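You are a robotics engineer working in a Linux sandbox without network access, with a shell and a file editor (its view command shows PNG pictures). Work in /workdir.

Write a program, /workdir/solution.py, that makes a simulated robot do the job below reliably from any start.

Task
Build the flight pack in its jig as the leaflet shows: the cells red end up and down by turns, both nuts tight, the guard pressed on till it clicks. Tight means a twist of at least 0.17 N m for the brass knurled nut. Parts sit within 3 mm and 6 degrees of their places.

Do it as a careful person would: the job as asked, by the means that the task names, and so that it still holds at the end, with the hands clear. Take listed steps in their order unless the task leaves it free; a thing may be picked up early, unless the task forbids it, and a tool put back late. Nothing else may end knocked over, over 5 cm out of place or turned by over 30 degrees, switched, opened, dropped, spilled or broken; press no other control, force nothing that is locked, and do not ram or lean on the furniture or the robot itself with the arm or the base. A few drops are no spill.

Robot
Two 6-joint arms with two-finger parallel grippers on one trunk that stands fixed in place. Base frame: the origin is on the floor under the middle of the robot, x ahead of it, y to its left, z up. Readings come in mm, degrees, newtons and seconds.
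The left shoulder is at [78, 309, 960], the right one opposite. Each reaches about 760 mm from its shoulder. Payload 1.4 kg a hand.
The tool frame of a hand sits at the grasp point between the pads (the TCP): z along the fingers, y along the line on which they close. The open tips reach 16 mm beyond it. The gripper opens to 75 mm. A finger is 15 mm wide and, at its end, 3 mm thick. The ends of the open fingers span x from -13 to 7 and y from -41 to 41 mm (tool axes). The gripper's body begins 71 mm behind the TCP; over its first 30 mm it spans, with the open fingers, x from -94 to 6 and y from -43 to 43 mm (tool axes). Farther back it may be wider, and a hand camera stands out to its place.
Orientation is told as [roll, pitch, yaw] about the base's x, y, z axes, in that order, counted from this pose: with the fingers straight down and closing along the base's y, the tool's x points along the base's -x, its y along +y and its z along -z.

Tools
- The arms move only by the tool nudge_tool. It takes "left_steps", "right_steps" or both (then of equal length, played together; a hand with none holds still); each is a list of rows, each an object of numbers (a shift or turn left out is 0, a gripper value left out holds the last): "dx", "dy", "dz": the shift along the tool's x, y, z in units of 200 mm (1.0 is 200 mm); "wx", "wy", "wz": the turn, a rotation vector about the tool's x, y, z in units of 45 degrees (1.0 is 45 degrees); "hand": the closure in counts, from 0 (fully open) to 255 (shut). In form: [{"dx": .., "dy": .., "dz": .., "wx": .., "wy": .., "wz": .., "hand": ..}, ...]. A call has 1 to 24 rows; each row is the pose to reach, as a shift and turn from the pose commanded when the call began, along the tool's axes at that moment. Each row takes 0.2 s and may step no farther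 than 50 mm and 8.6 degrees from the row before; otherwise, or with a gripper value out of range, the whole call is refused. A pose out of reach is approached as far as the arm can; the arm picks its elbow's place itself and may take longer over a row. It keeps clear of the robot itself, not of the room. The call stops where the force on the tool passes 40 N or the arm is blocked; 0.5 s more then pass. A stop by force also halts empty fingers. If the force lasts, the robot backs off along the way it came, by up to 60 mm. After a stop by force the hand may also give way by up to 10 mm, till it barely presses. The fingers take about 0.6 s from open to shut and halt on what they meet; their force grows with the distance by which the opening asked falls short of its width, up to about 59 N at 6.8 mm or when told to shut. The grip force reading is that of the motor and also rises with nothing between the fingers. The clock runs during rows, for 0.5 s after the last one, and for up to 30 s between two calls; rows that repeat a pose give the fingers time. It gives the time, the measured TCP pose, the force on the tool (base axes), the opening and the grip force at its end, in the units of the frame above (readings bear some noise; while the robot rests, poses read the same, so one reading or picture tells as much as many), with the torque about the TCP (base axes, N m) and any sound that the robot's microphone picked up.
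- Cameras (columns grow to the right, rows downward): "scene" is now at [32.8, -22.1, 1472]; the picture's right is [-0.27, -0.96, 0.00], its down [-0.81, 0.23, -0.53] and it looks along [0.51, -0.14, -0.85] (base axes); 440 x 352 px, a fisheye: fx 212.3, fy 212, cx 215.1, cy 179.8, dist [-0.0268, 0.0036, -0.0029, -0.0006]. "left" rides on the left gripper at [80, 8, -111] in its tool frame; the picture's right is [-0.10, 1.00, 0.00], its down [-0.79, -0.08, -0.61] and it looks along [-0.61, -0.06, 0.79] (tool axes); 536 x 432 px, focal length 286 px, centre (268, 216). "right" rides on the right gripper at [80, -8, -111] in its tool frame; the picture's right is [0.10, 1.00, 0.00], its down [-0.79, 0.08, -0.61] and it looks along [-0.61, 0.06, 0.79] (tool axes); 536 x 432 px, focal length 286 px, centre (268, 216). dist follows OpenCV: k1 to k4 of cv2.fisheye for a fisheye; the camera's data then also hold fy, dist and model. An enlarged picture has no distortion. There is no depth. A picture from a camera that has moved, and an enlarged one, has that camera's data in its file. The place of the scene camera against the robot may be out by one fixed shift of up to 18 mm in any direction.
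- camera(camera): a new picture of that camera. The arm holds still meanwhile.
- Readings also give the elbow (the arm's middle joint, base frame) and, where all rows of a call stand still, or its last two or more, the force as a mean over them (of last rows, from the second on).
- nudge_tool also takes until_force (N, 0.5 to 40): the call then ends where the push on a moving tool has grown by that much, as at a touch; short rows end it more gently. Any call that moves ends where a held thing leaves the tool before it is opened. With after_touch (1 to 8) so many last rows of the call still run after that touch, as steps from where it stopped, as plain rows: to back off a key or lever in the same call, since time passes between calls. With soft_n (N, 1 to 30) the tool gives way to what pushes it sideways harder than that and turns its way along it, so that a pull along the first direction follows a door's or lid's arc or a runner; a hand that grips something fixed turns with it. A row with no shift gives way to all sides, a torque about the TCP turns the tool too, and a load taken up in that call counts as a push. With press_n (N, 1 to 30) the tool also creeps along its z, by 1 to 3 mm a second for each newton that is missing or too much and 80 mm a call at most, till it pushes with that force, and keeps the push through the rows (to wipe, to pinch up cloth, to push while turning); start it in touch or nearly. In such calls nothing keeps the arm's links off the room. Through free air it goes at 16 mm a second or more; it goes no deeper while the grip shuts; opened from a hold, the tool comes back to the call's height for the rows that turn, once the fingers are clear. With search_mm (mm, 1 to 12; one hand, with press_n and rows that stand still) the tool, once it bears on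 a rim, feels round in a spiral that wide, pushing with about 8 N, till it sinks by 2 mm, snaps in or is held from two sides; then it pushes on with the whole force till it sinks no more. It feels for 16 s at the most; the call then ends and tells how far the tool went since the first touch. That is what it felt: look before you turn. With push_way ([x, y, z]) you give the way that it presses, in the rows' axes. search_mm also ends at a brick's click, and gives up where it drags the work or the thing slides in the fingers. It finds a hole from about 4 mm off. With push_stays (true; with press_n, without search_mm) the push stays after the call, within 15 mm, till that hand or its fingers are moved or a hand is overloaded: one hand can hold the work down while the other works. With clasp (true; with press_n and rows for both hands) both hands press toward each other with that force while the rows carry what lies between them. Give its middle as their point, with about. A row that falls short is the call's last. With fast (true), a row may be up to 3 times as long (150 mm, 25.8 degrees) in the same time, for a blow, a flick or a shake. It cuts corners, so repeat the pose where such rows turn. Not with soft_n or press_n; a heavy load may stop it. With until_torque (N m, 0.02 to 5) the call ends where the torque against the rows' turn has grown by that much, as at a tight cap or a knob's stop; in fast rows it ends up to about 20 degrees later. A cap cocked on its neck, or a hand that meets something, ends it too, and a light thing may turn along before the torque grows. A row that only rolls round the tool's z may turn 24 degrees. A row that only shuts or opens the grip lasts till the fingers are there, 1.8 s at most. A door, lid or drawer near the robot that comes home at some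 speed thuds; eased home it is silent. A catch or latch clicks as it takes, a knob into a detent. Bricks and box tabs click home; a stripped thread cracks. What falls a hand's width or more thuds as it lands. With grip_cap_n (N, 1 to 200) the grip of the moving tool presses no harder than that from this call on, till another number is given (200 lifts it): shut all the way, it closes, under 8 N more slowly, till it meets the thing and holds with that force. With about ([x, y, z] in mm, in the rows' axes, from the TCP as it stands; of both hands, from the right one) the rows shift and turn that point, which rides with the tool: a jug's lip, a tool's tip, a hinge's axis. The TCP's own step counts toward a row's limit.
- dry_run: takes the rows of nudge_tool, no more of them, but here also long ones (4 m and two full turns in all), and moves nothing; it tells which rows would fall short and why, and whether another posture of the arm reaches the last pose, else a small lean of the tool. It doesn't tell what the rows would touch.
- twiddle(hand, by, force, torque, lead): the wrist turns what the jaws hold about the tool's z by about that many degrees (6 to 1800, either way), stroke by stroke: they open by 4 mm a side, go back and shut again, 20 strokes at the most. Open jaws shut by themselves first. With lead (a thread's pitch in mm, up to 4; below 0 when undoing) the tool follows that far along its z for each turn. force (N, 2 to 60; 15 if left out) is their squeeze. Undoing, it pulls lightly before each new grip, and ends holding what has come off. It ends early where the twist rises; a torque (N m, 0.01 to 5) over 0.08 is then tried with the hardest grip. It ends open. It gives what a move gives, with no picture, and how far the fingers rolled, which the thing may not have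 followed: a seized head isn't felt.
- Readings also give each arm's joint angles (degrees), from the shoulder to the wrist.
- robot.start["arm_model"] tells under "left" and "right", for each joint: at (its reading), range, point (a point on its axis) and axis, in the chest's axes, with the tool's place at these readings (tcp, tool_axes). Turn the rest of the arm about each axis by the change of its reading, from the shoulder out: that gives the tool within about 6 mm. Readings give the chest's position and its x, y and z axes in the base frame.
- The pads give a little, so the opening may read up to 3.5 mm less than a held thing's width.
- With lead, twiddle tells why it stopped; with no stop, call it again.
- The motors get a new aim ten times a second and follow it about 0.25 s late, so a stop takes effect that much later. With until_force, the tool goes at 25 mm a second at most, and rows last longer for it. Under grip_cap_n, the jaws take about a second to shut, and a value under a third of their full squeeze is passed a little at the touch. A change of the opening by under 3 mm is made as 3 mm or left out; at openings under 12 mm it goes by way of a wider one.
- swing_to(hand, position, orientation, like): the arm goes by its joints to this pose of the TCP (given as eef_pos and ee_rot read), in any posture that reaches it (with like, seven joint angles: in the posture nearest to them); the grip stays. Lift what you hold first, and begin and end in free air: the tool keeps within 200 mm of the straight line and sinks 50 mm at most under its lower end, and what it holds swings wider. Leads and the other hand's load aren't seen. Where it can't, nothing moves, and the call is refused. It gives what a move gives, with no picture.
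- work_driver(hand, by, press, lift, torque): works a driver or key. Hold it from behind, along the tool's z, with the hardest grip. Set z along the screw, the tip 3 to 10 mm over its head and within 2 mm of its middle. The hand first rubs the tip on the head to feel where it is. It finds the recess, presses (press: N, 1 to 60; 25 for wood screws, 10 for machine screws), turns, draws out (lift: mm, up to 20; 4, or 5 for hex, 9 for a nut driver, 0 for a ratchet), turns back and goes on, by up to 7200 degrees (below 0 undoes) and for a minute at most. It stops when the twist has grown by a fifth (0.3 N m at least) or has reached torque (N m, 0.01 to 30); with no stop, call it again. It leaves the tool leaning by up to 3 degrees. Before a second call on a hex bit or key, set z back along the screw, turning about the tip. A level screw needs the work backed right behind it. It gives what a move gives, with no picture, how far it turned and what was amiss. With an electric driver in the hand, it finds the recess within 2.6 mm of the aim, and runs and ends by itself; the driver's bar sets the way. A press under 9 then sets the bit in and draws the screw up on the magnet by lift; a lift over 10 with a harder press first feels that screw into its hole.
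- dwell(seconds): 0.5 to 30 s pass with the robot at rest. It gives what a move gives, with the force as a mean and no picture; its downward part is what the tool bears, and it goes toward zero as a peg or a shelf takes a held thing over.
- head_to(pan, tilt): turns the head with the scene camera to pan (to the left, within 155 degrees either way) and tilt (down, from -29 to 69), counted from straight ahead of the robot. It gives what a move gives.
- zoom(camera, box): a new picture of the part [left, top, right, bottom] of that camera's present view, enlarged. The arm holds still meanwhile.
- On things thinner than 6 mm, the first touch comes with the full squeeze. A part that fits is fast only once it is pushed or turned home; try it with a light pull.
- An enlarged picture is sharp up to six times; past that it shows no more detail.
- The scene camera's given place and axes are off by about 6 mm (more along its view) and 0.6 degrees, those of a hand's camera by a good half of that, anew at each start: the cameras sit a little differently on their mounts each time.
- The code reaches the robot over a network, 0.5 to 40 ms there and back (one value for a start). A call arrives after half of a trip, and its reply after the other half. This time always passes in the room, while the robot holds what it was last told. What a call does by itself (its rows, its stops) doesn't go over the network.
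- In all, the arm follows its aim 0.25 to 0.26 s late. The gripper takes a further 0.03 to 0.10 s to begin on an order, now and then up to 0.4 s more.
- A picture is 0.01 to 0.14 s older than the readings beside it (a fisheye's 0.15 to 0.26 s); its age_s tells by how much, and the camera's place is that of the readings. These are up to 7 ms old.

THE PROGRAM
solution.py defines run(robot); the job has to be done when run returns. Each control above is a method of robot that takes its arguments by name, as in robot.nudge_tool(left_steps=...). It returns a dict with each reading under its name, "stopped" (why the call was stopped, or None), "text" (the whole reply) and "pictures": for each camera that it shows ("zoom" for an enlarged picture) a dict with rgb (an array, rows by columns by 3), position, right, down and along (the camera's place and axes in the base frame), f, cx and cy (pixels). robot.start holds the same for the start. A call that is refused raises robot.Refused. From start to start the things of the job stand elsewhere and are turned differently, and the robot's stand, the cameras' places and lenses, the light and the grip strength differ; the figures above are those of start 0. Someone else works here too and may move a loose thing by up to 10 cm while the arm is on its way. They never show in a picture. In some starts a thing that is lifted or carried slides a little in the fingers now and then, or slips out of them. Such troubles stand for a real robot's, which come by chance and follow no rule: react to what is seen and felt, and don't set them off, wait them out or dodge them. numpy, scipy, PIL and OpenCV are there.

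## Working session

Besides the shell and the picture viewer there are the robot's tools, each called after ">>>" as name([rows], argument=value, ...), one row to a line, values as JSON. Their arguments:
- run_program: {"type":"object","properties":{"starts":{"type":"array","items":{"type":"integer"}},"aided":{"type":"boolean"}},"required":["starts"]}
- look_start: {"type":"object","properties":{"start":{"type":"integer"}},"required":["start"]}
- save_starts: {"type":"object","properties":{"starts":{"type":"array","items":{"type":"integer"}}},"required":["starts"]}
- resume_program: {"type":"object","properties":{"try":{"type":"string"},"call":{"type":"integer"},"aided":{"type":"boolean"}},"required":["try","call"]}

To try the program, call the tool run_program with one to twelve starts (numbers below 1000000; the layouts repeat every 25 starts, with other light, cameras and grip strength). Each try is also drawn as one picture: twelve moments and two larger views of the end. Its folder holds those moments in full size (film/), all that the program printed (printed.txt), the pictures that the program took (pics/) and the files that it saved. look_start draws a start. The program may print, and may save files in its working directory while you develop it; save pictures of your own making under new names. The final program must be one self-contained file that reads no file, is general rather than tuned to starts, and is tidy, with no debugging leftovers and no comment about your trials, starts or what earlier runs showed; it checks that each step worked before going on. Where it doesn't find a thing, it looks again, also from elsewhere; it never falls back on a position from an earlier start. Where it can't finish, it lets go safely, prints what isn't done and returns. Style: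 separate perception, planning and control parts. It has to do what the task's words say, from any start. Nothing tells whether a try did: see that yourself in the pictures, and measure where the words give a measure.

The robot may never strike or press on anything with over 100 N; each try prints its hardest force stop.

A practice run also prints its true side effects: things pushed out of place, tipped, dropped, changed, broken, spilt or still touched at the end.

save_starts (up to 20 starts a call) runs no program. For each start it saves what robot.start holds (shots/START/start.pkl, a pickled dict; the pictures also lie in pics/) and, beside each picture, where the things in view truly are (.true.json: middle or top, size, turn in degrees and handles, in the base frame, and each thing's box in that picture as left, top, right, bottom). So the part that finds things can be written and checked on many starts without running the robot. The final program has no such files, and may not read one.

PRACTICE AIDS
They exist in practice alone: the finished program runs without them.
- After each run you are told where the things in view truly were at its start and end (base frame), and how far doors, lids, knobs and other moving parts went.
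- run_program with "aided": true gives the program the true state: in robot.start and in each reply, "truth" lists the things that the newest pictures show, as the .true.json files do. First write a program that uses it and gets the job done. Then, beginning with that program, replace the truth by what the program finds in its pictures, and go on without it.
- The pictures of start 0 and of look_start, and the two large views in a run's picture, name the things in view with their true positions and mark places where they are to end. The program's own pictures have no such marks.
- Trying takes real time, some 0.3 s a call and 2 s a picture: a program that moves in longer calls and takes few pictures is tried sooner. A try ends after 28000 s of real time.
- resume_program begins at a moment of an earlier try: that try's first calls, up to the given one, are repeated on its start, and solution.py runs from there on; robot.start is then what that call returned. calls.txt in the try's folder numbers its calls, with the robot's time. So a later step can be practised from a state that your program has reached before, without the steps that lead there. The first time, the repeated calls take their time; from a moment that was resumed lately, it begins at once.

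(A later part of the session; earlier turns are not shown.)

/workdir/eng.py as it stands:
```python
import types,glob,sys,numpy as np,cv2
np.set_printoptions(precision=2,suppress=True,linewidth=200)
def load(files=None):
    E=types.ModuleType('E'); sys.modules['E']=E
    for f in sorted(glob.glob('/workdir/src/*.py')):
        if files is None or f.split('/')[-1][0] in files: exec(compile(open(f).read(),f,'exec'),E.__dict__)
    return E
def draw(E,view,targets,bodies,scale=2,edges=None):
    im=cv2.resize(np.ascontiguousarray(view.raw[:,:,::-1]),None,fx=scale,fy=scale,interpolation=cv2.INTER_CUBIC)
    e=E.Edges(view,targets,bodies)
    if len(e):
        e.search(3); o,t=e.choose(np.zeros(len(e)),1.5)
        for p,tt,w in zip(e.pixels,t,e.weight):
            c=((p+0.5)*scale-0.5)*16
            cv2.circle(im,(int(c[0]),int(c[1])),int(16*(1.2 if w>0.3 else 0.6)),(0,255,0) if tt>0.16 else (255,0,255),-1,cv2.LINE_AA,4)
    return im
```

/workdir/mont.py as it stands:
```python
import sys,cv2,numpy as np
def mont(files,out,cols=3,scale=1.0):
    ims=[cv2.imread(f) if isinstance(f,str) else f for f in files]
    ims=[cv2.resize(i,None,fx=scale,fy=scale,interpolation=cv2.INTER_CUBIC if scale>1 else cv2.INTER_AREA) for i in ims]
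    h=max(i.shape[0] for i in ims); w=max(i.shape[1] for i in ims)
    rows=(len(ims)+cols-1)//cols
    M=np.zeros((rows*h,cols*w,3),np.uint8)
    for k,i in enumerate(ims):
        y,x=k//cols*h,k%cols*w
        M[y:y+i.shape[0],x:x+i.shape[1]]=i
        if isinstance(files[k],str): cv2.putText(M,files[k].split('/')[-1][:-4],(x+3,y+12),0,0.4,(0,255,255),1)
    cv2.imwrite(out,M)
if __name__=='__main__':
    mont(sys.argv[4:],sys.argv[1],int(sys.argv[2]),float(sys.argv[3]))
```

```bash
cd /workdir; cat solution.py; cat harness.py; wc -l src/*; ls runs | tail -20
```

```text
import sys; sys.path.insert(0,'/workdir')
from harness import *
def run(robot): go(robot,troubles=8,real=4600)
import sys,time,pickle,copyreg,io,zlib,traceback,numpy as np,cv2
sys.path.insert(0,'/workdir')
import eng
from mont import mont
T0=time.time(); E=eng.load(); D=np.repeat([1,E.DEG],3)
np.set_printoptions(precision=1,suppress=True,linewidth=250,floatmode='fixed',sign='-')
LOG=None
def log(*a):
    global LOG
    if LOG is None: LOG=open('trace.txt','w')
    print(*[' '.join(str(x).split()).replace('[ ','[') for x in a],file=LOG,flush=True)
NM=dict(cell='lithium cell',shell='cell shell',spacer='orange spacer frame',board='green contact board',cover='blue pack cover',nut='brass knurled nut',guard='red connector guard',jig='jig')
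class Robot:
    def __init__(s,robot,base=0): s.r=robot; s.n=base; s.start=robot.start; s.Refused=robot.Refused; s.last=robot.start; s.truth=robot.start.get('truth'); s.keep=None; s.t=robot.start.get('time_s',0); s.hist=[]
    def __getattr__(s,n):
        def f(**k):
            r=getattr(s.r,n)(**k); s.n+=1; s.t=r.get('time_s',s.t)
            if r.get('stopped') or 'heard' in r.get('text',''): log('!!',s.n,n,str(r.get('stopped'))[:110],[l for l in r['text'].split('\n') if 'heard' in l],r.get('left_width'),r.get('right_width'))
            if r.get('truth'): s.truth=r['truth']
            if n not in('camera','zoom'):
                with open('moves.pkl','ab') as f: pickle.dump((s.n,n,k,{a:b for a,b in r.items() if a not in('pictures','truth')},s.__dict__.pop('note',None)),f)
            if s.keep is not None: s.keep.append(r)
            return r
        return f
class P(pickle.Pickler):
    def persistent_id(s,o):
        if isinstance(o,Robot): return ('robot',)
        for k,v in E.SHAPES.items():
            if o is v: return ('shape',k)
        for k,v in enumerate(E.SLOTS):
            if o is v: return ('slot',k)
class U(pickle.Unpickler):
    def persistent_load(s,p): return s.robot if p[0]=='robot' else E.SHAPES[p[1]] if p[0]=='shape' else E.SLOTS[p[1]]
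def dumps(obj):
    f=io.BytesIO(); P(f).dump(obj); return f.getvalue()
def loads(b,robot):
    u=U(io.BytesIO(b)); u.robot=robot; return u.load()
def save(robot,obj): open(f'ck_{robot.n:04d}.pkl','wb').write(zlib.compress(dumps(obj),1))
def load(path,robot): return loads(zlib.decompress(open(path,'rb').read()),robot)
def show(fit,name,scale=1):
    ims=[eng.draw(E,v,fit.targets,fit.bodies,scale) for v in fit.views]; mont(ims,name+'.jpg',len(ims))
def tw(a,b): return E.displacement(a,b)/D
class Replay:
    Refused=KeyError
    def __init__(s,replies): s.replies=list(replies)
    def __getattr__(s,n): return lambda **k: s.replies.pop(0)
def reload(path):
    blob,replies,truth=pickle.loads(zlib.decompress(open(path,'rb').read()))
    return loads(blob,Replay(replies))+(truth,)
def brief(b): return '%s%s y%d t%d'%(b.name,b.centre.round().astype(int).tolist(),E.yaw_of(b.world)/E.DEG,E.tilt_of(b.world)/E.DEG)
def true_of(robot,b):
    c=[t for t in robot.truth or [] if t['name']==NM.get(b.name)]
    if not c: return ''
    t=min(c,key=lambda t:np.linalg.norm(t['centre']-b.centre)); return 'T%s y%d t%d'%([int(v) for v in t['centre']],t['yaw'],t['tilt'])
def desc(t):
    f=lambda T,o:'(l%d y%d rm%d op%d)'%(np.degrees(np.arcsin(-T[2,0])),np.degrees(np.arctan2(-T[0,1],T[1,1])),np.degrees(t.arm.kin.solve(T)[1]),o)
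    if isinstance(t,E.Pull): return 'PULL %s %.1f %s %s ang %d'%(t.arm.side[0],t.cost,f(t.tools()[0],0),t.contact,round(t.angle/E.DEG))
    return '%s %s %.1f %s %s x%d'%('->' if t.slot else 'VIA %s'%(t.place[:2,3].round(),),t.arm.side[0],t.cost,f(t.source.place@t.hold,t.take_opening-t.width),f(t.place@t.hold,t.leave_opening-t.width),E.apply(t.hold,E.TIP)[0])
def trace(robot,pics=True):
    note_commands(robot)
    def wrap(cls,name,after=None,dump=None,before=None):
        old=getattr(cls,name)
        def f(self,*a,**k):
            n=robot.n; ctx=before(self,*a,**k) if before else None
            if dump: blob=dumps((self,a,k)); outer=robot.keep; robot.keep=[]
            r=err=None
            try: r=old(self,*a,**k)
            except Exception as e: err=e; raise
            finally:
                if dump:
                    if err or dump(self,r,*a,**k): open('%s%04d.pkl'%(name[:4],robot.n),'wb').write(zlib.compress(pickle.dumps((blob,robot.keep,robot.truth)),1))
                    robot.keep=None if outer is None else outer+robot.keep
                if err: log(f'{name} [{n}-{robot.n}] RAISED',repr(err)[:100])
            if after: log(f'{name} [{n}-{robot.n} t{robot.t:.0f}]',*(after(self,r,ctx,*a,**k) if before else after(self,r,*a,**k)))
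            return r
        setattr(cls,name,f)
    def obs(self,fit,ctx,arm,part,*a,**k):
        if pics: show(fit,'o%04d'%robot.n)
        marks=[(*fit.support(b),b.name) for b in fit.targets[1:]]; marks=[m for m in marks if m[1]>40]
        return (part.name,'sup %.2f/%d'%fit.support(part),'tool',tw(ctx[0],arm.tool.world),'part',E.twist_between(ctx[1],part.local)/D,'worst %.2f/%d %s'%min(marks) if marks else '')
    wrap(E.Tracker,'observe',obs,lambda self,fit,arm,part,*a,**k:fit.support(part)[0]<0.5,lambda self,arm,part,*a,**k:(arm.tool.world,part.local))
    tot=lambda fit:'%.2f/%d'%(lambda s:(s[0]@s[1]/s[1].sum(),s[1].sum()))(np.array([fit.support(b) for b in fit.targets]).T)
    wrap(E.Tracker,'place_camera',lambda self,fit,ctx,arm:(tot(fit),E.twist_between(ctx,arm.camera.local)/D),before=lambda self,arm:arm.camera.local)
    wrap(E.Tracker,'place_hand',lambda self,fit,arm:(tot(fit),tw(arm.read,arm.tool.world)),lambda *a:False)
    wrap(E.Tracker,'locate',lambda self,r,arm,part:(brief(part),true_of(robot,part)))
    wrap(E.Scene,'take_stock',lambda self,r,*a:(len(self.bodies),[brief(b) for b in self.loose() if b.name!='cell' or not b.lies_on(self.rack)],'\nTRUTH',[(t['name'].split()[-1],[int(v) for v in t['centre']],int(t['yaw']),int(t['tilt'])) for t in robot.truth or []]))
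    wrap(E.Job,'regroup',None,None)
    old_stock=E.Scene.take_stock
    sm=lambda self,r,arm,seat,*a,**k:(r if r is not None else '',seat.miss(seat.part.world)/D,'F',np.array(arm.reading('contact_force')))
    for n in('bring','swing','lower','engage','slide_home','press_till_click'): wrap(E.Hands,n,sm)
    wrap(E.Hands,'align',lambda self,r,arm,seat,*a,**k:(seat.landing(arm)[0],'h %.1f'%(seat.height-seat.entry)))
    wrap(E.Hands,'grasp',lambda self,r,plan:(plan.part.name,'w',plan.arm.opening,'miss',E.twist_between(plan.hold,E.inverse(plan.part.local))/D))
    for n in('rock','put_down','pull','back_off','look_round'): wrap(E.Hands,n,lambda *a:())
    wrap(E.Hands,'wind',lambda self,r,st,watch:('%d/%d'%(r[0]/E.DEG,st.span/E.DEG),type(r[1]).__name__,'h %.2f'%(st.nut.home[2,3]-E.COVER_TOP),'back',tw(st.tool(0),st.arm.tool.world)[:3],true_of(robot,st.nut)))
    wrap(E.Hands,'screw',lambda self,r,nut,**k:('%d'%(r/E.DEG),'h %.2f'%(nut.home[2,3]-E.COVER_TOP)))
    wrap(E.Planner,'next_move',lambda self,r,slot:(brief(r.part),desc(r),'real %d'%(time.time()-T0)))
    old_fill,old_regroup=E.Job.fill,E.Job.regroup
    def fill(self,slot): save(robot,self); log('== fill',slot.name,E.SLOTS.index(slot),'ck',robot.n); return old_fill(self,slot)
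    E.Job.fill=fill
    old_over=E.Scene.overview
    def stock(self,chart,slot=None):
        blob=dumps((self,chart.views,slot)); outer=robot.keep; robot.keep=[]
        try: return old_stock(self,chart,slot)
        finally: open('stock%04d.pkl'%robot.n,'wb').write(zlib.compress(pickle.dumps((blob,robot.keep,robot.truth)),1)); robot.keep=outer
    E.Scene.take_stock=stock
class Abort(BaseException): pass
def inject(drops):
    """Opens the fingers part way along chosen carries: drops = {name: [fraction or None for each carry]}."""
    old_travel,old_nudge=E.Arm.travel,E.Arm.nudge; left=[None]
    def travel(self,route,opening=None):
        todo=drops.get(self.held.name) if self.held is not None else None
        f=todo.pop(0) if todo else None
        left[0]=None if f is None else int(f*(E.row_marks(np.array([self.q,*route]))[-1]+4))
        try: return old_travel(self,route,opening)
        finally: left[0]=None
    def nudge(self,rows,**k):
        if left[0] is not None:
            if left[0]<len(rows):
                n=left[0]; left[0]=None; rows=[dict(r) for r in rows[:n+2]]
                for r in rows[n:]: r['hand']=E.closure(self.opening+14)
                old_nudge(self,rows,**k); self.grip(0); self.command,self.adrift=self.read,True
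                log('## DROP',self.held.name,'from',self.held.centre); raise E.Slip('dropped on purpose')
            left[0]-=len(rows)
        return old_nudge(self,rows,**k)
    E.Arm.travel,E.Arm.nudge=travel,nudge
def start_number(robot):
    import glob
    for p in glob.glob('/workdir/shots/*/start.pkl'):
        s=pickle.load(open(p,'rb'))
        if np.abs(np.array(s['left_eef_pos'])-robot.start['left_eef_pos']).max()<3 and np.abs(np.array(s['right_eef_pos'])-robot.start['right_eef_pos']).max()<3: return int(p.split('/')[-2])
def go(robot,ck=None,stop_at=None,pics=True,troubles=5,real=4500,drops=None):
    """Runs the job, or the rest of it from a checkpoint, with a trace."""
    base=int(ck[-8:-4]) if ck else 0
    robot=Robot(robot,base); trace(robot,pics)
    if drops: inject(drops)
    J=load(ck,robot) if ck else E.Job(robot)
    if ck: J.prepare=lambda:None
    old=E.Job.insist
    def insist(self,slot,step):
        if slot is stop_at: raise E.Trouble('end of the test')
        if ck and slot in self.filled and step.__name__=='fill': return self.filled[slot]
        return old(self,slot,step)
    E.Job.insist=insist
    seen=[]
    def say(*a):
        print(*a); log('## PRINT',*a); seen.append(a)
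        if len(seen)>troubles and not fin: raise Abort
    fin=[]; E.print=say
    old_nudge=E.Arm.nudge
    def nudge(self,rows,**k):
        if time.time()-T0>real and not fin: raise Abort
        return old_nudge(self,rows,**k)
    E.Arm.nudge=nudge
    if ck: del J.prepare; E.Job.prepare=lambda self:None
    try:
        try: J.build()
        except (E.Trouble,robot.Refused) as t: print('Stopped:',t)
        except Abort: print('aborted'); save(robot,J); return
        fin.append(1); J.finish()
    except Exception: log(traceback.format_exc()); raise
    robot.camera(camera='scene'); log('end',robot.n,robot.t,'real',time.time()-T0); print('calls',robot.n,'t',robot.t,'real %d'%(time.time()-T0))

def moves(path):
    out=[]
    with open(path,'rb') as f:
        try:
            while 1: out.append(pickle.load(f))
        except EOFError: return out
def note_commands(robot):
    old=E.Arm.nudge
    def nudge(self,rows,**k):
        robot.note=(self.side,self.command,self.lags.copy()); return old(self,rows,**k)
    E.Arm.nudge=nudge
_trace=trace
def trace(robot,pics=True):
    _trace(robot,pics)
    old_review,old_best=E.Scene.review,E.Scene.best_of
    def review(self,part,views,hiding):
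        res=[]
        def bo(s,*a,**k):
            r=old_best(s,*a,**k); res.append('%.2f t%d'%(r[0],E.tilt_of(r[1].world)/E.DEG) if r[1] else '-'); return r
        E.Scene.best_of=bo
        if part.name in('nut','guard'): open('revi%04d.pkl'%robot.n,'wb').write(zlib.compress(dumps((self,part,views,hiding)),1))
        try: return old_review(self,part,views,hiding)
        finally: E.Scene.best_of=old_best; log('review',robot.n,brief(part),res,true_of(robot,part))
    E.Scene.review=review
   143 src/a_base.py
   191 src/b_shapes.py
    11 src/c_colours.py
   111 src/d_parts.py
   300 src/e_fit.py
   142 src/f_find.py
   289 src/g_scene.py
   111 src/g_track.py
    97 src/h_kin.py
   542 src/i_plan.py
   282 src/k_arm.py
   332 src/l_hands.py
   149 src/m_job.py
  2700 total
038_start3
038_start4
039_start3
039_start4
040_start0
040_start3
040_start5
040_start7
041_start10
041_start17
041_start19
041_start6
042_start1
042_start13
042_start14
042_start8
043_start34
043_start36
043_start37
043_start40
```

```bash
cd /workdir; python3 build.py; cat src/m_job.py src/l_hands.py
```

```text
class Job:
    """The steps of the leaflet, each repeated till it is seen to have worked."""

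    TRIES = 16

    def __init__(self, robot):
        self.robot = robot
        self.scene = Scene(robot)
        self.hands = Hands(robot, self.scene)
        self.planner = Planner(self.scene, self.hands.arms)
        self.filled, self.placings, self.tight = {}, dict.fromkeys(SLOTS, 0), False

    def prepare(self):
        """Clears the head's view, finds the things, and finds out where the hands and their cameras truly are."""
        for arm in self.hands.arms:
            arm.travel([np.r_[arm.q[0], arm.park_posture[1:]], arm.park_posture])
            arm.parked = True
        self.first_of([partial(self.scene.survey, pan, tilt) for pan, tilt in ((0, 58), (12, 50), (-12, 64))])
        self.calibrate()

    def calibrate(self):
        for arm in self.hands.arms:
            self.first_of([partial(self.hands.calibrate, arm, bearing * DEG) for bearing in (0, 15, -15)])

    @staticmethod
    def first_of(ways):
        for way in ways[:-1]:
            with suppress(Trouble):
                return way()
        return ways[-1]()

    def regroup(self, slot):
        """Takes the hands out of the way and finds the loose parts anew."""
        for arm in self.hands.arms:
            self.hands.back_off(arm)
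        wanted = None if slot in self.filled else slot
        self.scene.take_stock(self.scene.overview(), wanted)
        if wanted:
            self.hands.look_round(slot.name)

    def insist(self, slot, step):
        """Repeats a step on a slot till it gives a result; it regroups after troubles and calibrates if they last."""
        troubles = 0
        for _ in range(self.TRIES):
            try:
                if self.scene.stale:
                    self.regroup(slot)
                if troubles % 4 == 2:
                    self.calibrate()
                result, troubles = step(slot), 0
                if result is not None:
                    return result
            except (Trouble, self.robot.Refused) as trouble:
                print(f'{slot.name}: {trouble}')
                troubles += 1
                self.scene.stale |= not isinstance(trouble, Surprise)
        raise Trouble(f'the {slot.name} could not be finished')

    def seated_part(self, slot):
        """The loose part that fills a slot, if any; from then on it belongs to the pack."""
        base, height = self.scene.base_for(slot), np.clip(1.4 + 0.4 * self.placings[slot], 1.8, 3)
        for part in self.scene.loose(slot.name):
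            for place in base.world @ slot.local @ spins(slot.name, 180):
                seat = Seat(part, base, place, slot)
                if slot is GUARD_SLOT:
                    home = seat.engaged and any(arm.clicks for arm in self.hands.arms)
                else:
                    home = seat.is_within(height, 8 if slot in NUT_SLOTS else 4)
                if home and slot in NUT_SLOTS and seat.height < -0.6 * THREAD_LENGTH:
                    part.local = seat.world @ pose(-UP * THREAD_LENGTH) @ resting('nut', OVER)
                    raise Surprise('the nut has slid past the thread, so it is upside down')
                if home:
                    part.attach(base)
                    part.local = part.home = seat.local
                    self.filled[slot] = part
                    return part
        return None

    def transfer(self, plan):
        arm, hands = plan.arm, self.hands
        seat = plan.slot and Seat(plan.part, self.scene.base_for(plan.slot), plan.place, plan.slot)
        hands.grasp(plan)
        if not seat:
            hands.lift(arm, plan.source.rise)
            return hands.put_down(arm, plan.place, plan.leave_opening)
        if not seat.engaged:
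            hands.lift(arm, plan.source.rise)
            hands.bring(arm, seat)
            hands.engage(arm, seat)
        if plan.slot is GUARD_SLOT:
            hands.press_till_click(arm, seat)
        elif not hands.slide_home(arm, seat):
            self.scene.stale = True
        hands.release(arm, plan.leave_opening)
        self.placings[plan.slot] += 1
        return hands.watch(arm, seat)

    def fill(self, slot):
        """One move toward filling a slot; gives the part once it is there."""
        if not self.seated_part(slot):
            plan = self.planner.next_move(slot)
            try:
                self.hands.pull(plan) if isinstance(plan, Pull) else self.transfer(plan)
            except Trouble:
                self.planner.distrust(plan)
                raise
        return self.filled.get(slot) or self.seated_part(slot)

    def fit_nuts(self):
        """A nut that bears on the cover alone would tip it, so the first waits just above till the second is down."""
        first, second = NUT_SLOTS
        self.insist(first, self.fill)
        self.insist(first, lambda slot: self.hands.screw(self.filled[slot], gap=1.4))
        self.insist(second, self.fill)
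        for count, slot in enumerate([second, first] * 3):
            turned = self.insist(slot, lambda slot: self.hands.screw(self.filled[slot]))
            if count >= 2 and turned < 70 * DEG:
                break
        self.tight = True

    def build(self):
        self.prepare()
        for slot in (SHELL_SLOT, *CELL_SLOTS, *PLATE_SLOTS):
            self.insist(slot, self.fill)
        self.fit_nuts()
        for arm in self.hands.arms:
            arm.clicks = 0
        self.insist(GUARD_SLOT, self.fill)

    def finish(self):
        """Takes the hands clear and prints what is not done."""
        for arm in self.hands.arms if self.scene.leaflet else []:
            for _ in range(3):
                with suppress(Trouble, self.robot.Refused):
                    self.hands.back_off(arm)
        missing = [f'{slot.name} not fitted' for slot in SLOTS if slot not in self.filled]
        missing += [] if self.tight else ['nuts not tight']
        if self.filled:
            missing += [f'{part.name} out of place' for part in self.hands.tracker.misplaced()]
        print('Not done: ' + ', '.join(missing) if missing else 'The flight pack is built.')


def run(robot):
    job = Job(robot)
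    try:
        job.build()
    except (Trouble, robot.Refused) as trouble:
        print(f'Stopped: {trouble}')
    job.finish()
class Seat(Frame):
    """One of the like-looking poses in which a part fills a slot, and how far the part is from it."""

    def __init__(self, part, base, place, slot):
        super().__init__(inverse(base.world) @ place, base)
        self.part, self.slot, self.entry = part, slot, slot.entry
        self.foot = UP * (0 if place[2, 2] > -0.5 else part.shape.high[2])
        lever, upright = part.shape.high[0], 1 / (2.5 * DEG)
        turning = lever / slot.play if SYMMETRY[part.name] else 0
        self.weights = np.array([1 / slot.play, 1 / slot.play, 0, upright, max(lever / 3, upright), turning])

    def miss(self, place):
        """Shift and turn of the part from its seat, along the base's axes."""
        goal, axes = self.world, self.parent.world[:3, :3]
        return np.r_[(apply(place, self.foot) - apply(goal, self.foot)) @ axes,
                     rotvec(place[:3, :3] @ goal[:3, :3].T) @ axes]

    @property
    def height(self):
        return self.miss(self.part.world)[2]

    def is_within(self, height, turn_deg):
        """Whether the part is over its seat and that low; the higher end of a long one counts too."""
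        miss = self.miss(self.part.world)
        level = miss[2] + max(0, abs(miss[4]) * self.part.shape.high[0] - 1.5)
        return np.hypot(*miss[:2]) < 2.5 and level < height and np.linalg.norm(miss[3:]) < turn_deg * DEG

    @property
    def engaged(self):
        return self.is_within(self.entry - 2.5, 12)

    @property
    def focus(self):
        corners = self.part.shape.corners * (1, 1, 0) + self.foot
        return np.vstack([apply(self.world, corners * (1.2, 1.5, 1)) + UP * (self.entry + z) for z in (-10, 25)])

    def tool_at(self, height):
        return shifted(self.world, UP * height) @ inverse(self.part.local)

    def landing(self, arm):
        """The weighted miss with which the part would come down if the shoulder alone turned, and its slopes."""
        miss, slopes = arm.slopes(lambda tool: self.miss(tool @ self.part.local))
        miss[2] -= self.entry
        arc = slopes[:, 1] / slopes[2, 1]
        return self.weights * (miss - arc * miss[2]), self.weights[:, None] * (slopes - np.outer(arc, slopes[2]))


class Hands:
    """The moves that the assembly steps are made of."""

    NUT_SQUEEZE, NUT_TWIST = 30.0, 0.27

    def __init__(self, robot, scene):
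        self.scene, self.tracker = scene, Tracker(scene)
        self.arms = [Arm(robot, side) for side in ('left', 'right')]
        self.random, self.unfinished_strokes = np.random.default_rng(1), []

    # Free flight

    def park(self, arm):
        if not arm.parked:
            arm.travel(Router(arm, self.scene).plan(arm.park_posture))
            arm.parked = True

    def fly(self, arm, tool, opening=None):
        for other in self.arms:
            if other is not arm:
                self.park(other)
        posture = arm.posture_for(tool)
        miss = displacement(arm.true_tool(posture), tool)
        if arm.kin.solve(arm.kin.forward(posture))[1] < 0 or np.abs(miss).max() > 3:
            raise Trouble(f'the {arm.side} arm cannot reach there')
        arm.travel(Router(arm, self.scene, opening).plan(posture), opening)

    def look_out(self, arm, bearing):
        """Holds a hand high over the table, turned that far from the jig."""
        way = self.scene.jig.centre - arm.kin.base
        axes = rot(UP * (np.arctan2(way[1], way[0]) + bearing))
        spot = arm.kin.base * (1, 1, 0) + axes @ (390, 0, TABLE_Z + 190)
        self.fly(arm, pose(spot, axes @ rot((0, -10 * DEG, 0)) @ FINGERS_DOWN), FULL_OPENING)

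    def calibrate(self, arm, bearing):
        self.look_out(arm, bearing)
        self.tracker.place_camera(arm)
        self.tracker.place_hand(arm)

    def look_round(self, name):
        for arm, bearing in box_points(self.arms, np.array([0, -30, 30]) * DEG):
            if self.scene.lacks(name):
                with suppress(Trouble):
                    self.look_out(arm, bearing)
                    self.tracker.look_for(arm, name)

    def steer(self, arm, tool, tolerance=1.5):
        """Brings the tool to a true pose nearby, as well as the readings can tell."""
        arm.anchor()
        if np.linalg.norm(arm.tool.world[:3, 3] - tool[:3, 3]) > 4:
            arm.follow(arm.line(tool))
        weights = 1 / spread(tolerance, tolerance * 1.2)
        for _ in range(4):
            miss, slopes = arm.slopes(lambda at: weights * displacement(tool, at))
            if np.linalg.norm(miss) < 1:
                break
            arm.trim(arm.best_trim(miss, slopes))

    # Taking and leaving

    def approach(self, arm, part, hold, rise, opening):
        """Comes down to a tool pose in the frame of a loose part, looking on the way."""
        self.fly(arm, shifted(part.world @ hold, UP * rise), opening)
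        self.tracker.locate(arm, part)
        for height in (12, 0, 0):
            goal = shifted(part.world @ hold, UP * height)
            if np.linalg.norm(arm.tool.world[:3, 3] - goal[:3, 3]) > 1.8:
                self.steer(arm, goal)
                self.tracker.follow(arm, part)

    def grasp(self, plan):
        arm, part = plan.arm, plan.part
        self.approach(arm, part, plan.hold, plan.source.rise, plan.take_opening)
        arm.grip(0)
        if not -3.8 < arm.opening - plan.width < 2.5:
            raise Trouble(f'the {part.name} was missed')
        self.scene.stale |= is_propped(part) and not self.tracker.in_rack(part) and not part.lies_on(self.scene.jig)
        part.attach(arm.tool)
        arm.held = part

    def lift(self, arm, rise):
        arm.rise(rise)
        self.tracker.observe(arm, arm.held, arm.held.outline, spread(2.5, 3), head=False)

    def release(self, arm, opening):
        arm.relax()
        arm.held.attach(None)
        arm.held = None
        arm.grip(opening)
        arm.rise(LIFT)

    def put_down(self, arm, place, opening):
        part = arm.held
        seat = Seat(part, Frame(np.eye(4)), place, ON_TABLE)
        self.fly(arm, seat.tool_at(LIFT))
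        for height in (14, 6):
            with suppress(Trouble):
                self.tracker.observe(arm, part, part.outline, spread(1.5, 2))
            self.steer(arm, seat.tool_at(height), 2)
        self.swing(arm, seat, -4)
        self.release(arm, opening)
        part.local = grounded(part)
        self.tracker.locate(arm, part)

    def pull(self, plan):
        arm, part = plan.arm, plan.part
        self.approach(arm, part, inverse(part.world) @ plan.tools()[0], LIFT, 0)
        self.scene.stale = True
        arm.follow([arm.posture_for(tool) for tool in plan.tools()[1:]], rest=False)
        part.local = plan.places()[-1]
        arm.rise(LIFT)

    def back_off(self, arm):
        """Puts down what a hand still holds, or else opens it and draws it up; then parks it."""
        if arm.parked:
            return
        arm.wait(1)
        part = arm.held
        if part is not None and arm.opening > 5:
            arm.rise(clear_rise(self.scene, part))
            with suppress(Trouble):
                self.tracker.observe(arm, part, part.outline, spread(3, 6))
            self.put_down(arm, *plan_put_down(arm, self.scene, self.random))
        else:
            if part is not None:
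                part.attach(None)
                part.local, arm.held = grounded(part), None
            if arm.shut and arm.opening > 3:
                arm.relax()
                arm.grip(arm.opening + 12)
            if arm.tool.world[2, 3] < TABLE_Z + 130:
                arm.rise(LIFT)
        self.park(arm)

    # Fitting parts

    def watch(self, arm, seat):
        self.tracker.observe(arm, seat.part, seat.focus, spread(1, 1))

    def bring(self, arm, seat):
        """Carries the part to its seat and holds it just over it."""
        rise = seat.slot.rise
        self.fly(arm, seat.tool_at(rise))
        self.tracker.observe(arm, seat.part, np.vstack([seat.focus, seat.part.outline]), spread(1.5, 2))
        if Surroundings(self.scene, [seat.part]).gripper(seat.tool_at(0), arm.opening) < -2.2:
            raise Trouble(f'the {seat.part.name} sits badly in the fingers')
        if rise > seat.entry + 25:
            self.steer(arm, seat.tool_at(rise - 4), 2)
            if not any(self.lower(arm, seat, seat.entry + 16) or seat.height < rise - 20 for _ in range(2)):
                raise Trouble(f'the {seat.part.name} is caught above its seat')
        arm.follow(arm.line(seat.tool_at(seat.entry + 7), 4))

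    def align(self, arm, seat, hover=6.5, tries=10):
        """Looks and trims the joints till the part would land in its seat."""
        for count in range(tries):
            self.watch(arm, seat)
            miss, slopes = seat.landing(arm)
            height, rise = arm.slopes(lambda tool: seat.miss(tool @ seat.part.local)[2:3] - seat.entry - hover)
            if np.linalg.norm(miss) < 0.55 * (1 + count / tries):
                return
            arm.trim(arm.best_trim(np.r_[miss, height / 7], np.vstack([slopes, rise / 7])))

    def swing(self, arm, seat, height):
        """Lowers the part with the shoulder alone, so that friction keeps the other joints as they are."""
        miss, rise = arm.slopes(lambda tool: seat.miss(tool @ seat.part.local)[2:3] - height)
        change = -arm.SHOULDER * miss[0] / rise[0, 1]
        count = int(abs(miss[0]) / 2.5) + 1
        arm.send([arm.q + arm.lead(np.sign(change)) + change * min(1, k / count) for k in range(count + 3)])

    def lower(self, arm, seat, height, stage=14.0):
        """Takes the part straight down in short stages; tells whether it got there."""
        while seat.height > height + 4:
            start = seat.height
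            aim = start - (start - height) / np.ceil((start - height) / stage)
            arm.follow(arm.line(seat.tool_at(aim), 5), rest=False)
            if seat.height > (start + aim) / 2 + 1:
                return False
        return True

    def rock(self, arm):
        """Circles with the wrist while the arm keeps pressing."""
        base = arm.kin.exact(arm.command)
        angles = np.arange(1, 13) * np.pi / 3
        circle = np.c_[np.zeros((12, 3)), np.cos(angles), np.sin(angles), np.sin(angles / 2)] * 1.8 * DEG
        arm.send([*(base + circle), base])

    def engage(self, arm, seat):
        """Sets the part into the mouth of its seat."""
        for _ in range(6):
            self.align(arm, seat)
            self.swing(arm, seat, seat.entry - 6)
            self.watch(arm, seat)
            if not seat.engaged:
                self.rock(arm)
                self.watch(arm, seat)
            if seat.engaged:
                return
            arm.follow(arm.line(seat.tool_at(seat.entry + 8)))
        raise Trouble(f'the {seat.part.name} does not enter its seat')

    def slide_home(self, arm, seat):
        """Slides an engaged part down to its seat, rocking it where it catches; tells whether it got there."""
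        for count in range(5):
            if self.lower(arm, seat, 0):
                arm.follow(arm.line(seat.tool_at(-3 - count), 3), rest=False)
                self.watch(arm, seat)
                if seat.height < 1.0 + 0.2 * count:
                    return True
            self.rock(arm)
        return False

    def press_till_click(self, arm, seat):
        """Pushes ever harder; the robot may take the push for a block and end it."""
        for force in (12, 19, 25, None):
            if not arm.clicks:
                try:
                    arm.push(seat.part.centre, force) if force else arm.press(28)
                except Slip:
                    raise
                except Trouble:
                    arm.wait(0.5)

    # Nuts

    def watch_nut(self, stroke):
        nut = stroke.nut
        focus = np.vstack([nut.outline + shift for shift in box_points((-4, 4), (-8, 8), (-6, 18))])
        self.tracker.observe(stroke.arm, nut, focus, spread((0.1, 0.1, 0.5), 0.1))
        nut.home = shifted(nut.home, UP * (nut.local[2, 3] - nut.home[2, 3]))

    def grip_nut(self, stroke):
        for count in range(3):
            self.steer(stroke.arm, stroke.tool(0, count), 3)
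            stroke.arm.grip(0, self.NUT_SQUEEZE)
            if abs(stroke.arm.opening - 21) < 2.2:
                return
            stroke.arm.grip(stroke.OPENING)
            stroke.arm.rise(8)
            self.watch_nut(stroke)
        raise Trouble('the nut is not between the fingers')

    def wind(self, stroke, watch):
        """Gives a nut one stroke and comes back open; tells how far the hand turned and what stopped it."""
        arm, nut, stop = stroke.arm, stroke.nut, None
        self.grip_nut(stroke)
        try:
            arm.follow([arm.posture_for(stroke.tool(angle, -1.5)) for angle in stroke.angles(stroke.span)[1:]],
                       rest=False, until_torque=self.NUT_TWIST)
        except (Slip, Stall) as trouble:
            stop = trouble
        turned = max(stroke.turned(), 0)
        nut.local = nut.home = shifted(nut.home, -UP * THREAD_PITCH * turned / (2 * np.pi))
        if watch:
            self.watch_nut(stroke)
        arm.grip(stroke.OPENING)
        arm.travel(stroke.way_back(turned))
        return turned, stop

    def screw(self, nut, gap=-np.inf):
        """Turns a nut down till it is that near the cover, or else till it is tight; tells how far it turned.

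        It is tight when the twist has ended two strokes running, the second of them at once.
        """
        stroke = plan_stroke(self.arms, nut, Surroundings(self.scene, [nut]), self.unfinished_strokes)
        self.unfinished_strokes.append(stroke)
        self.fly(stroke.arm, stroke.tool(0, 22), stroke.OPENING)
        self.watch_nut(stroke)
        self.steer(stroke.arm, stroke.tool(0), 2.2)
        self.watch_nut(stroke)
        total, stops = 0.0, []
        for count in range(int(11 * 2 * np.pi / stroke.span)):
            tight = len(stops) >= 4 or len(stops) >= 2 and isinstance(stops[-1], Stall)
            if tight or nut.home[2, 3] < COVER_TOP + gap:
                break
            turned, stop = self.wind(stroke, watch=count % 3 == 1)
            total += turned
            stops = [] if stop is None else [*stops, stop] if turned < 35 * DEG else [stop]
        else:
            raise Trouble('the nut does not go down its thread')
        stroke.arm.rise(22)
        self.watch_nut(stroke)
        if nut.home[2, 3] > COVER_TOP + max(gap, 0) + 1.5:
            raise Trouble('the nut has stopped above the cover')
        self.unfinished_strokes.remove(stroke)
        return total
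```

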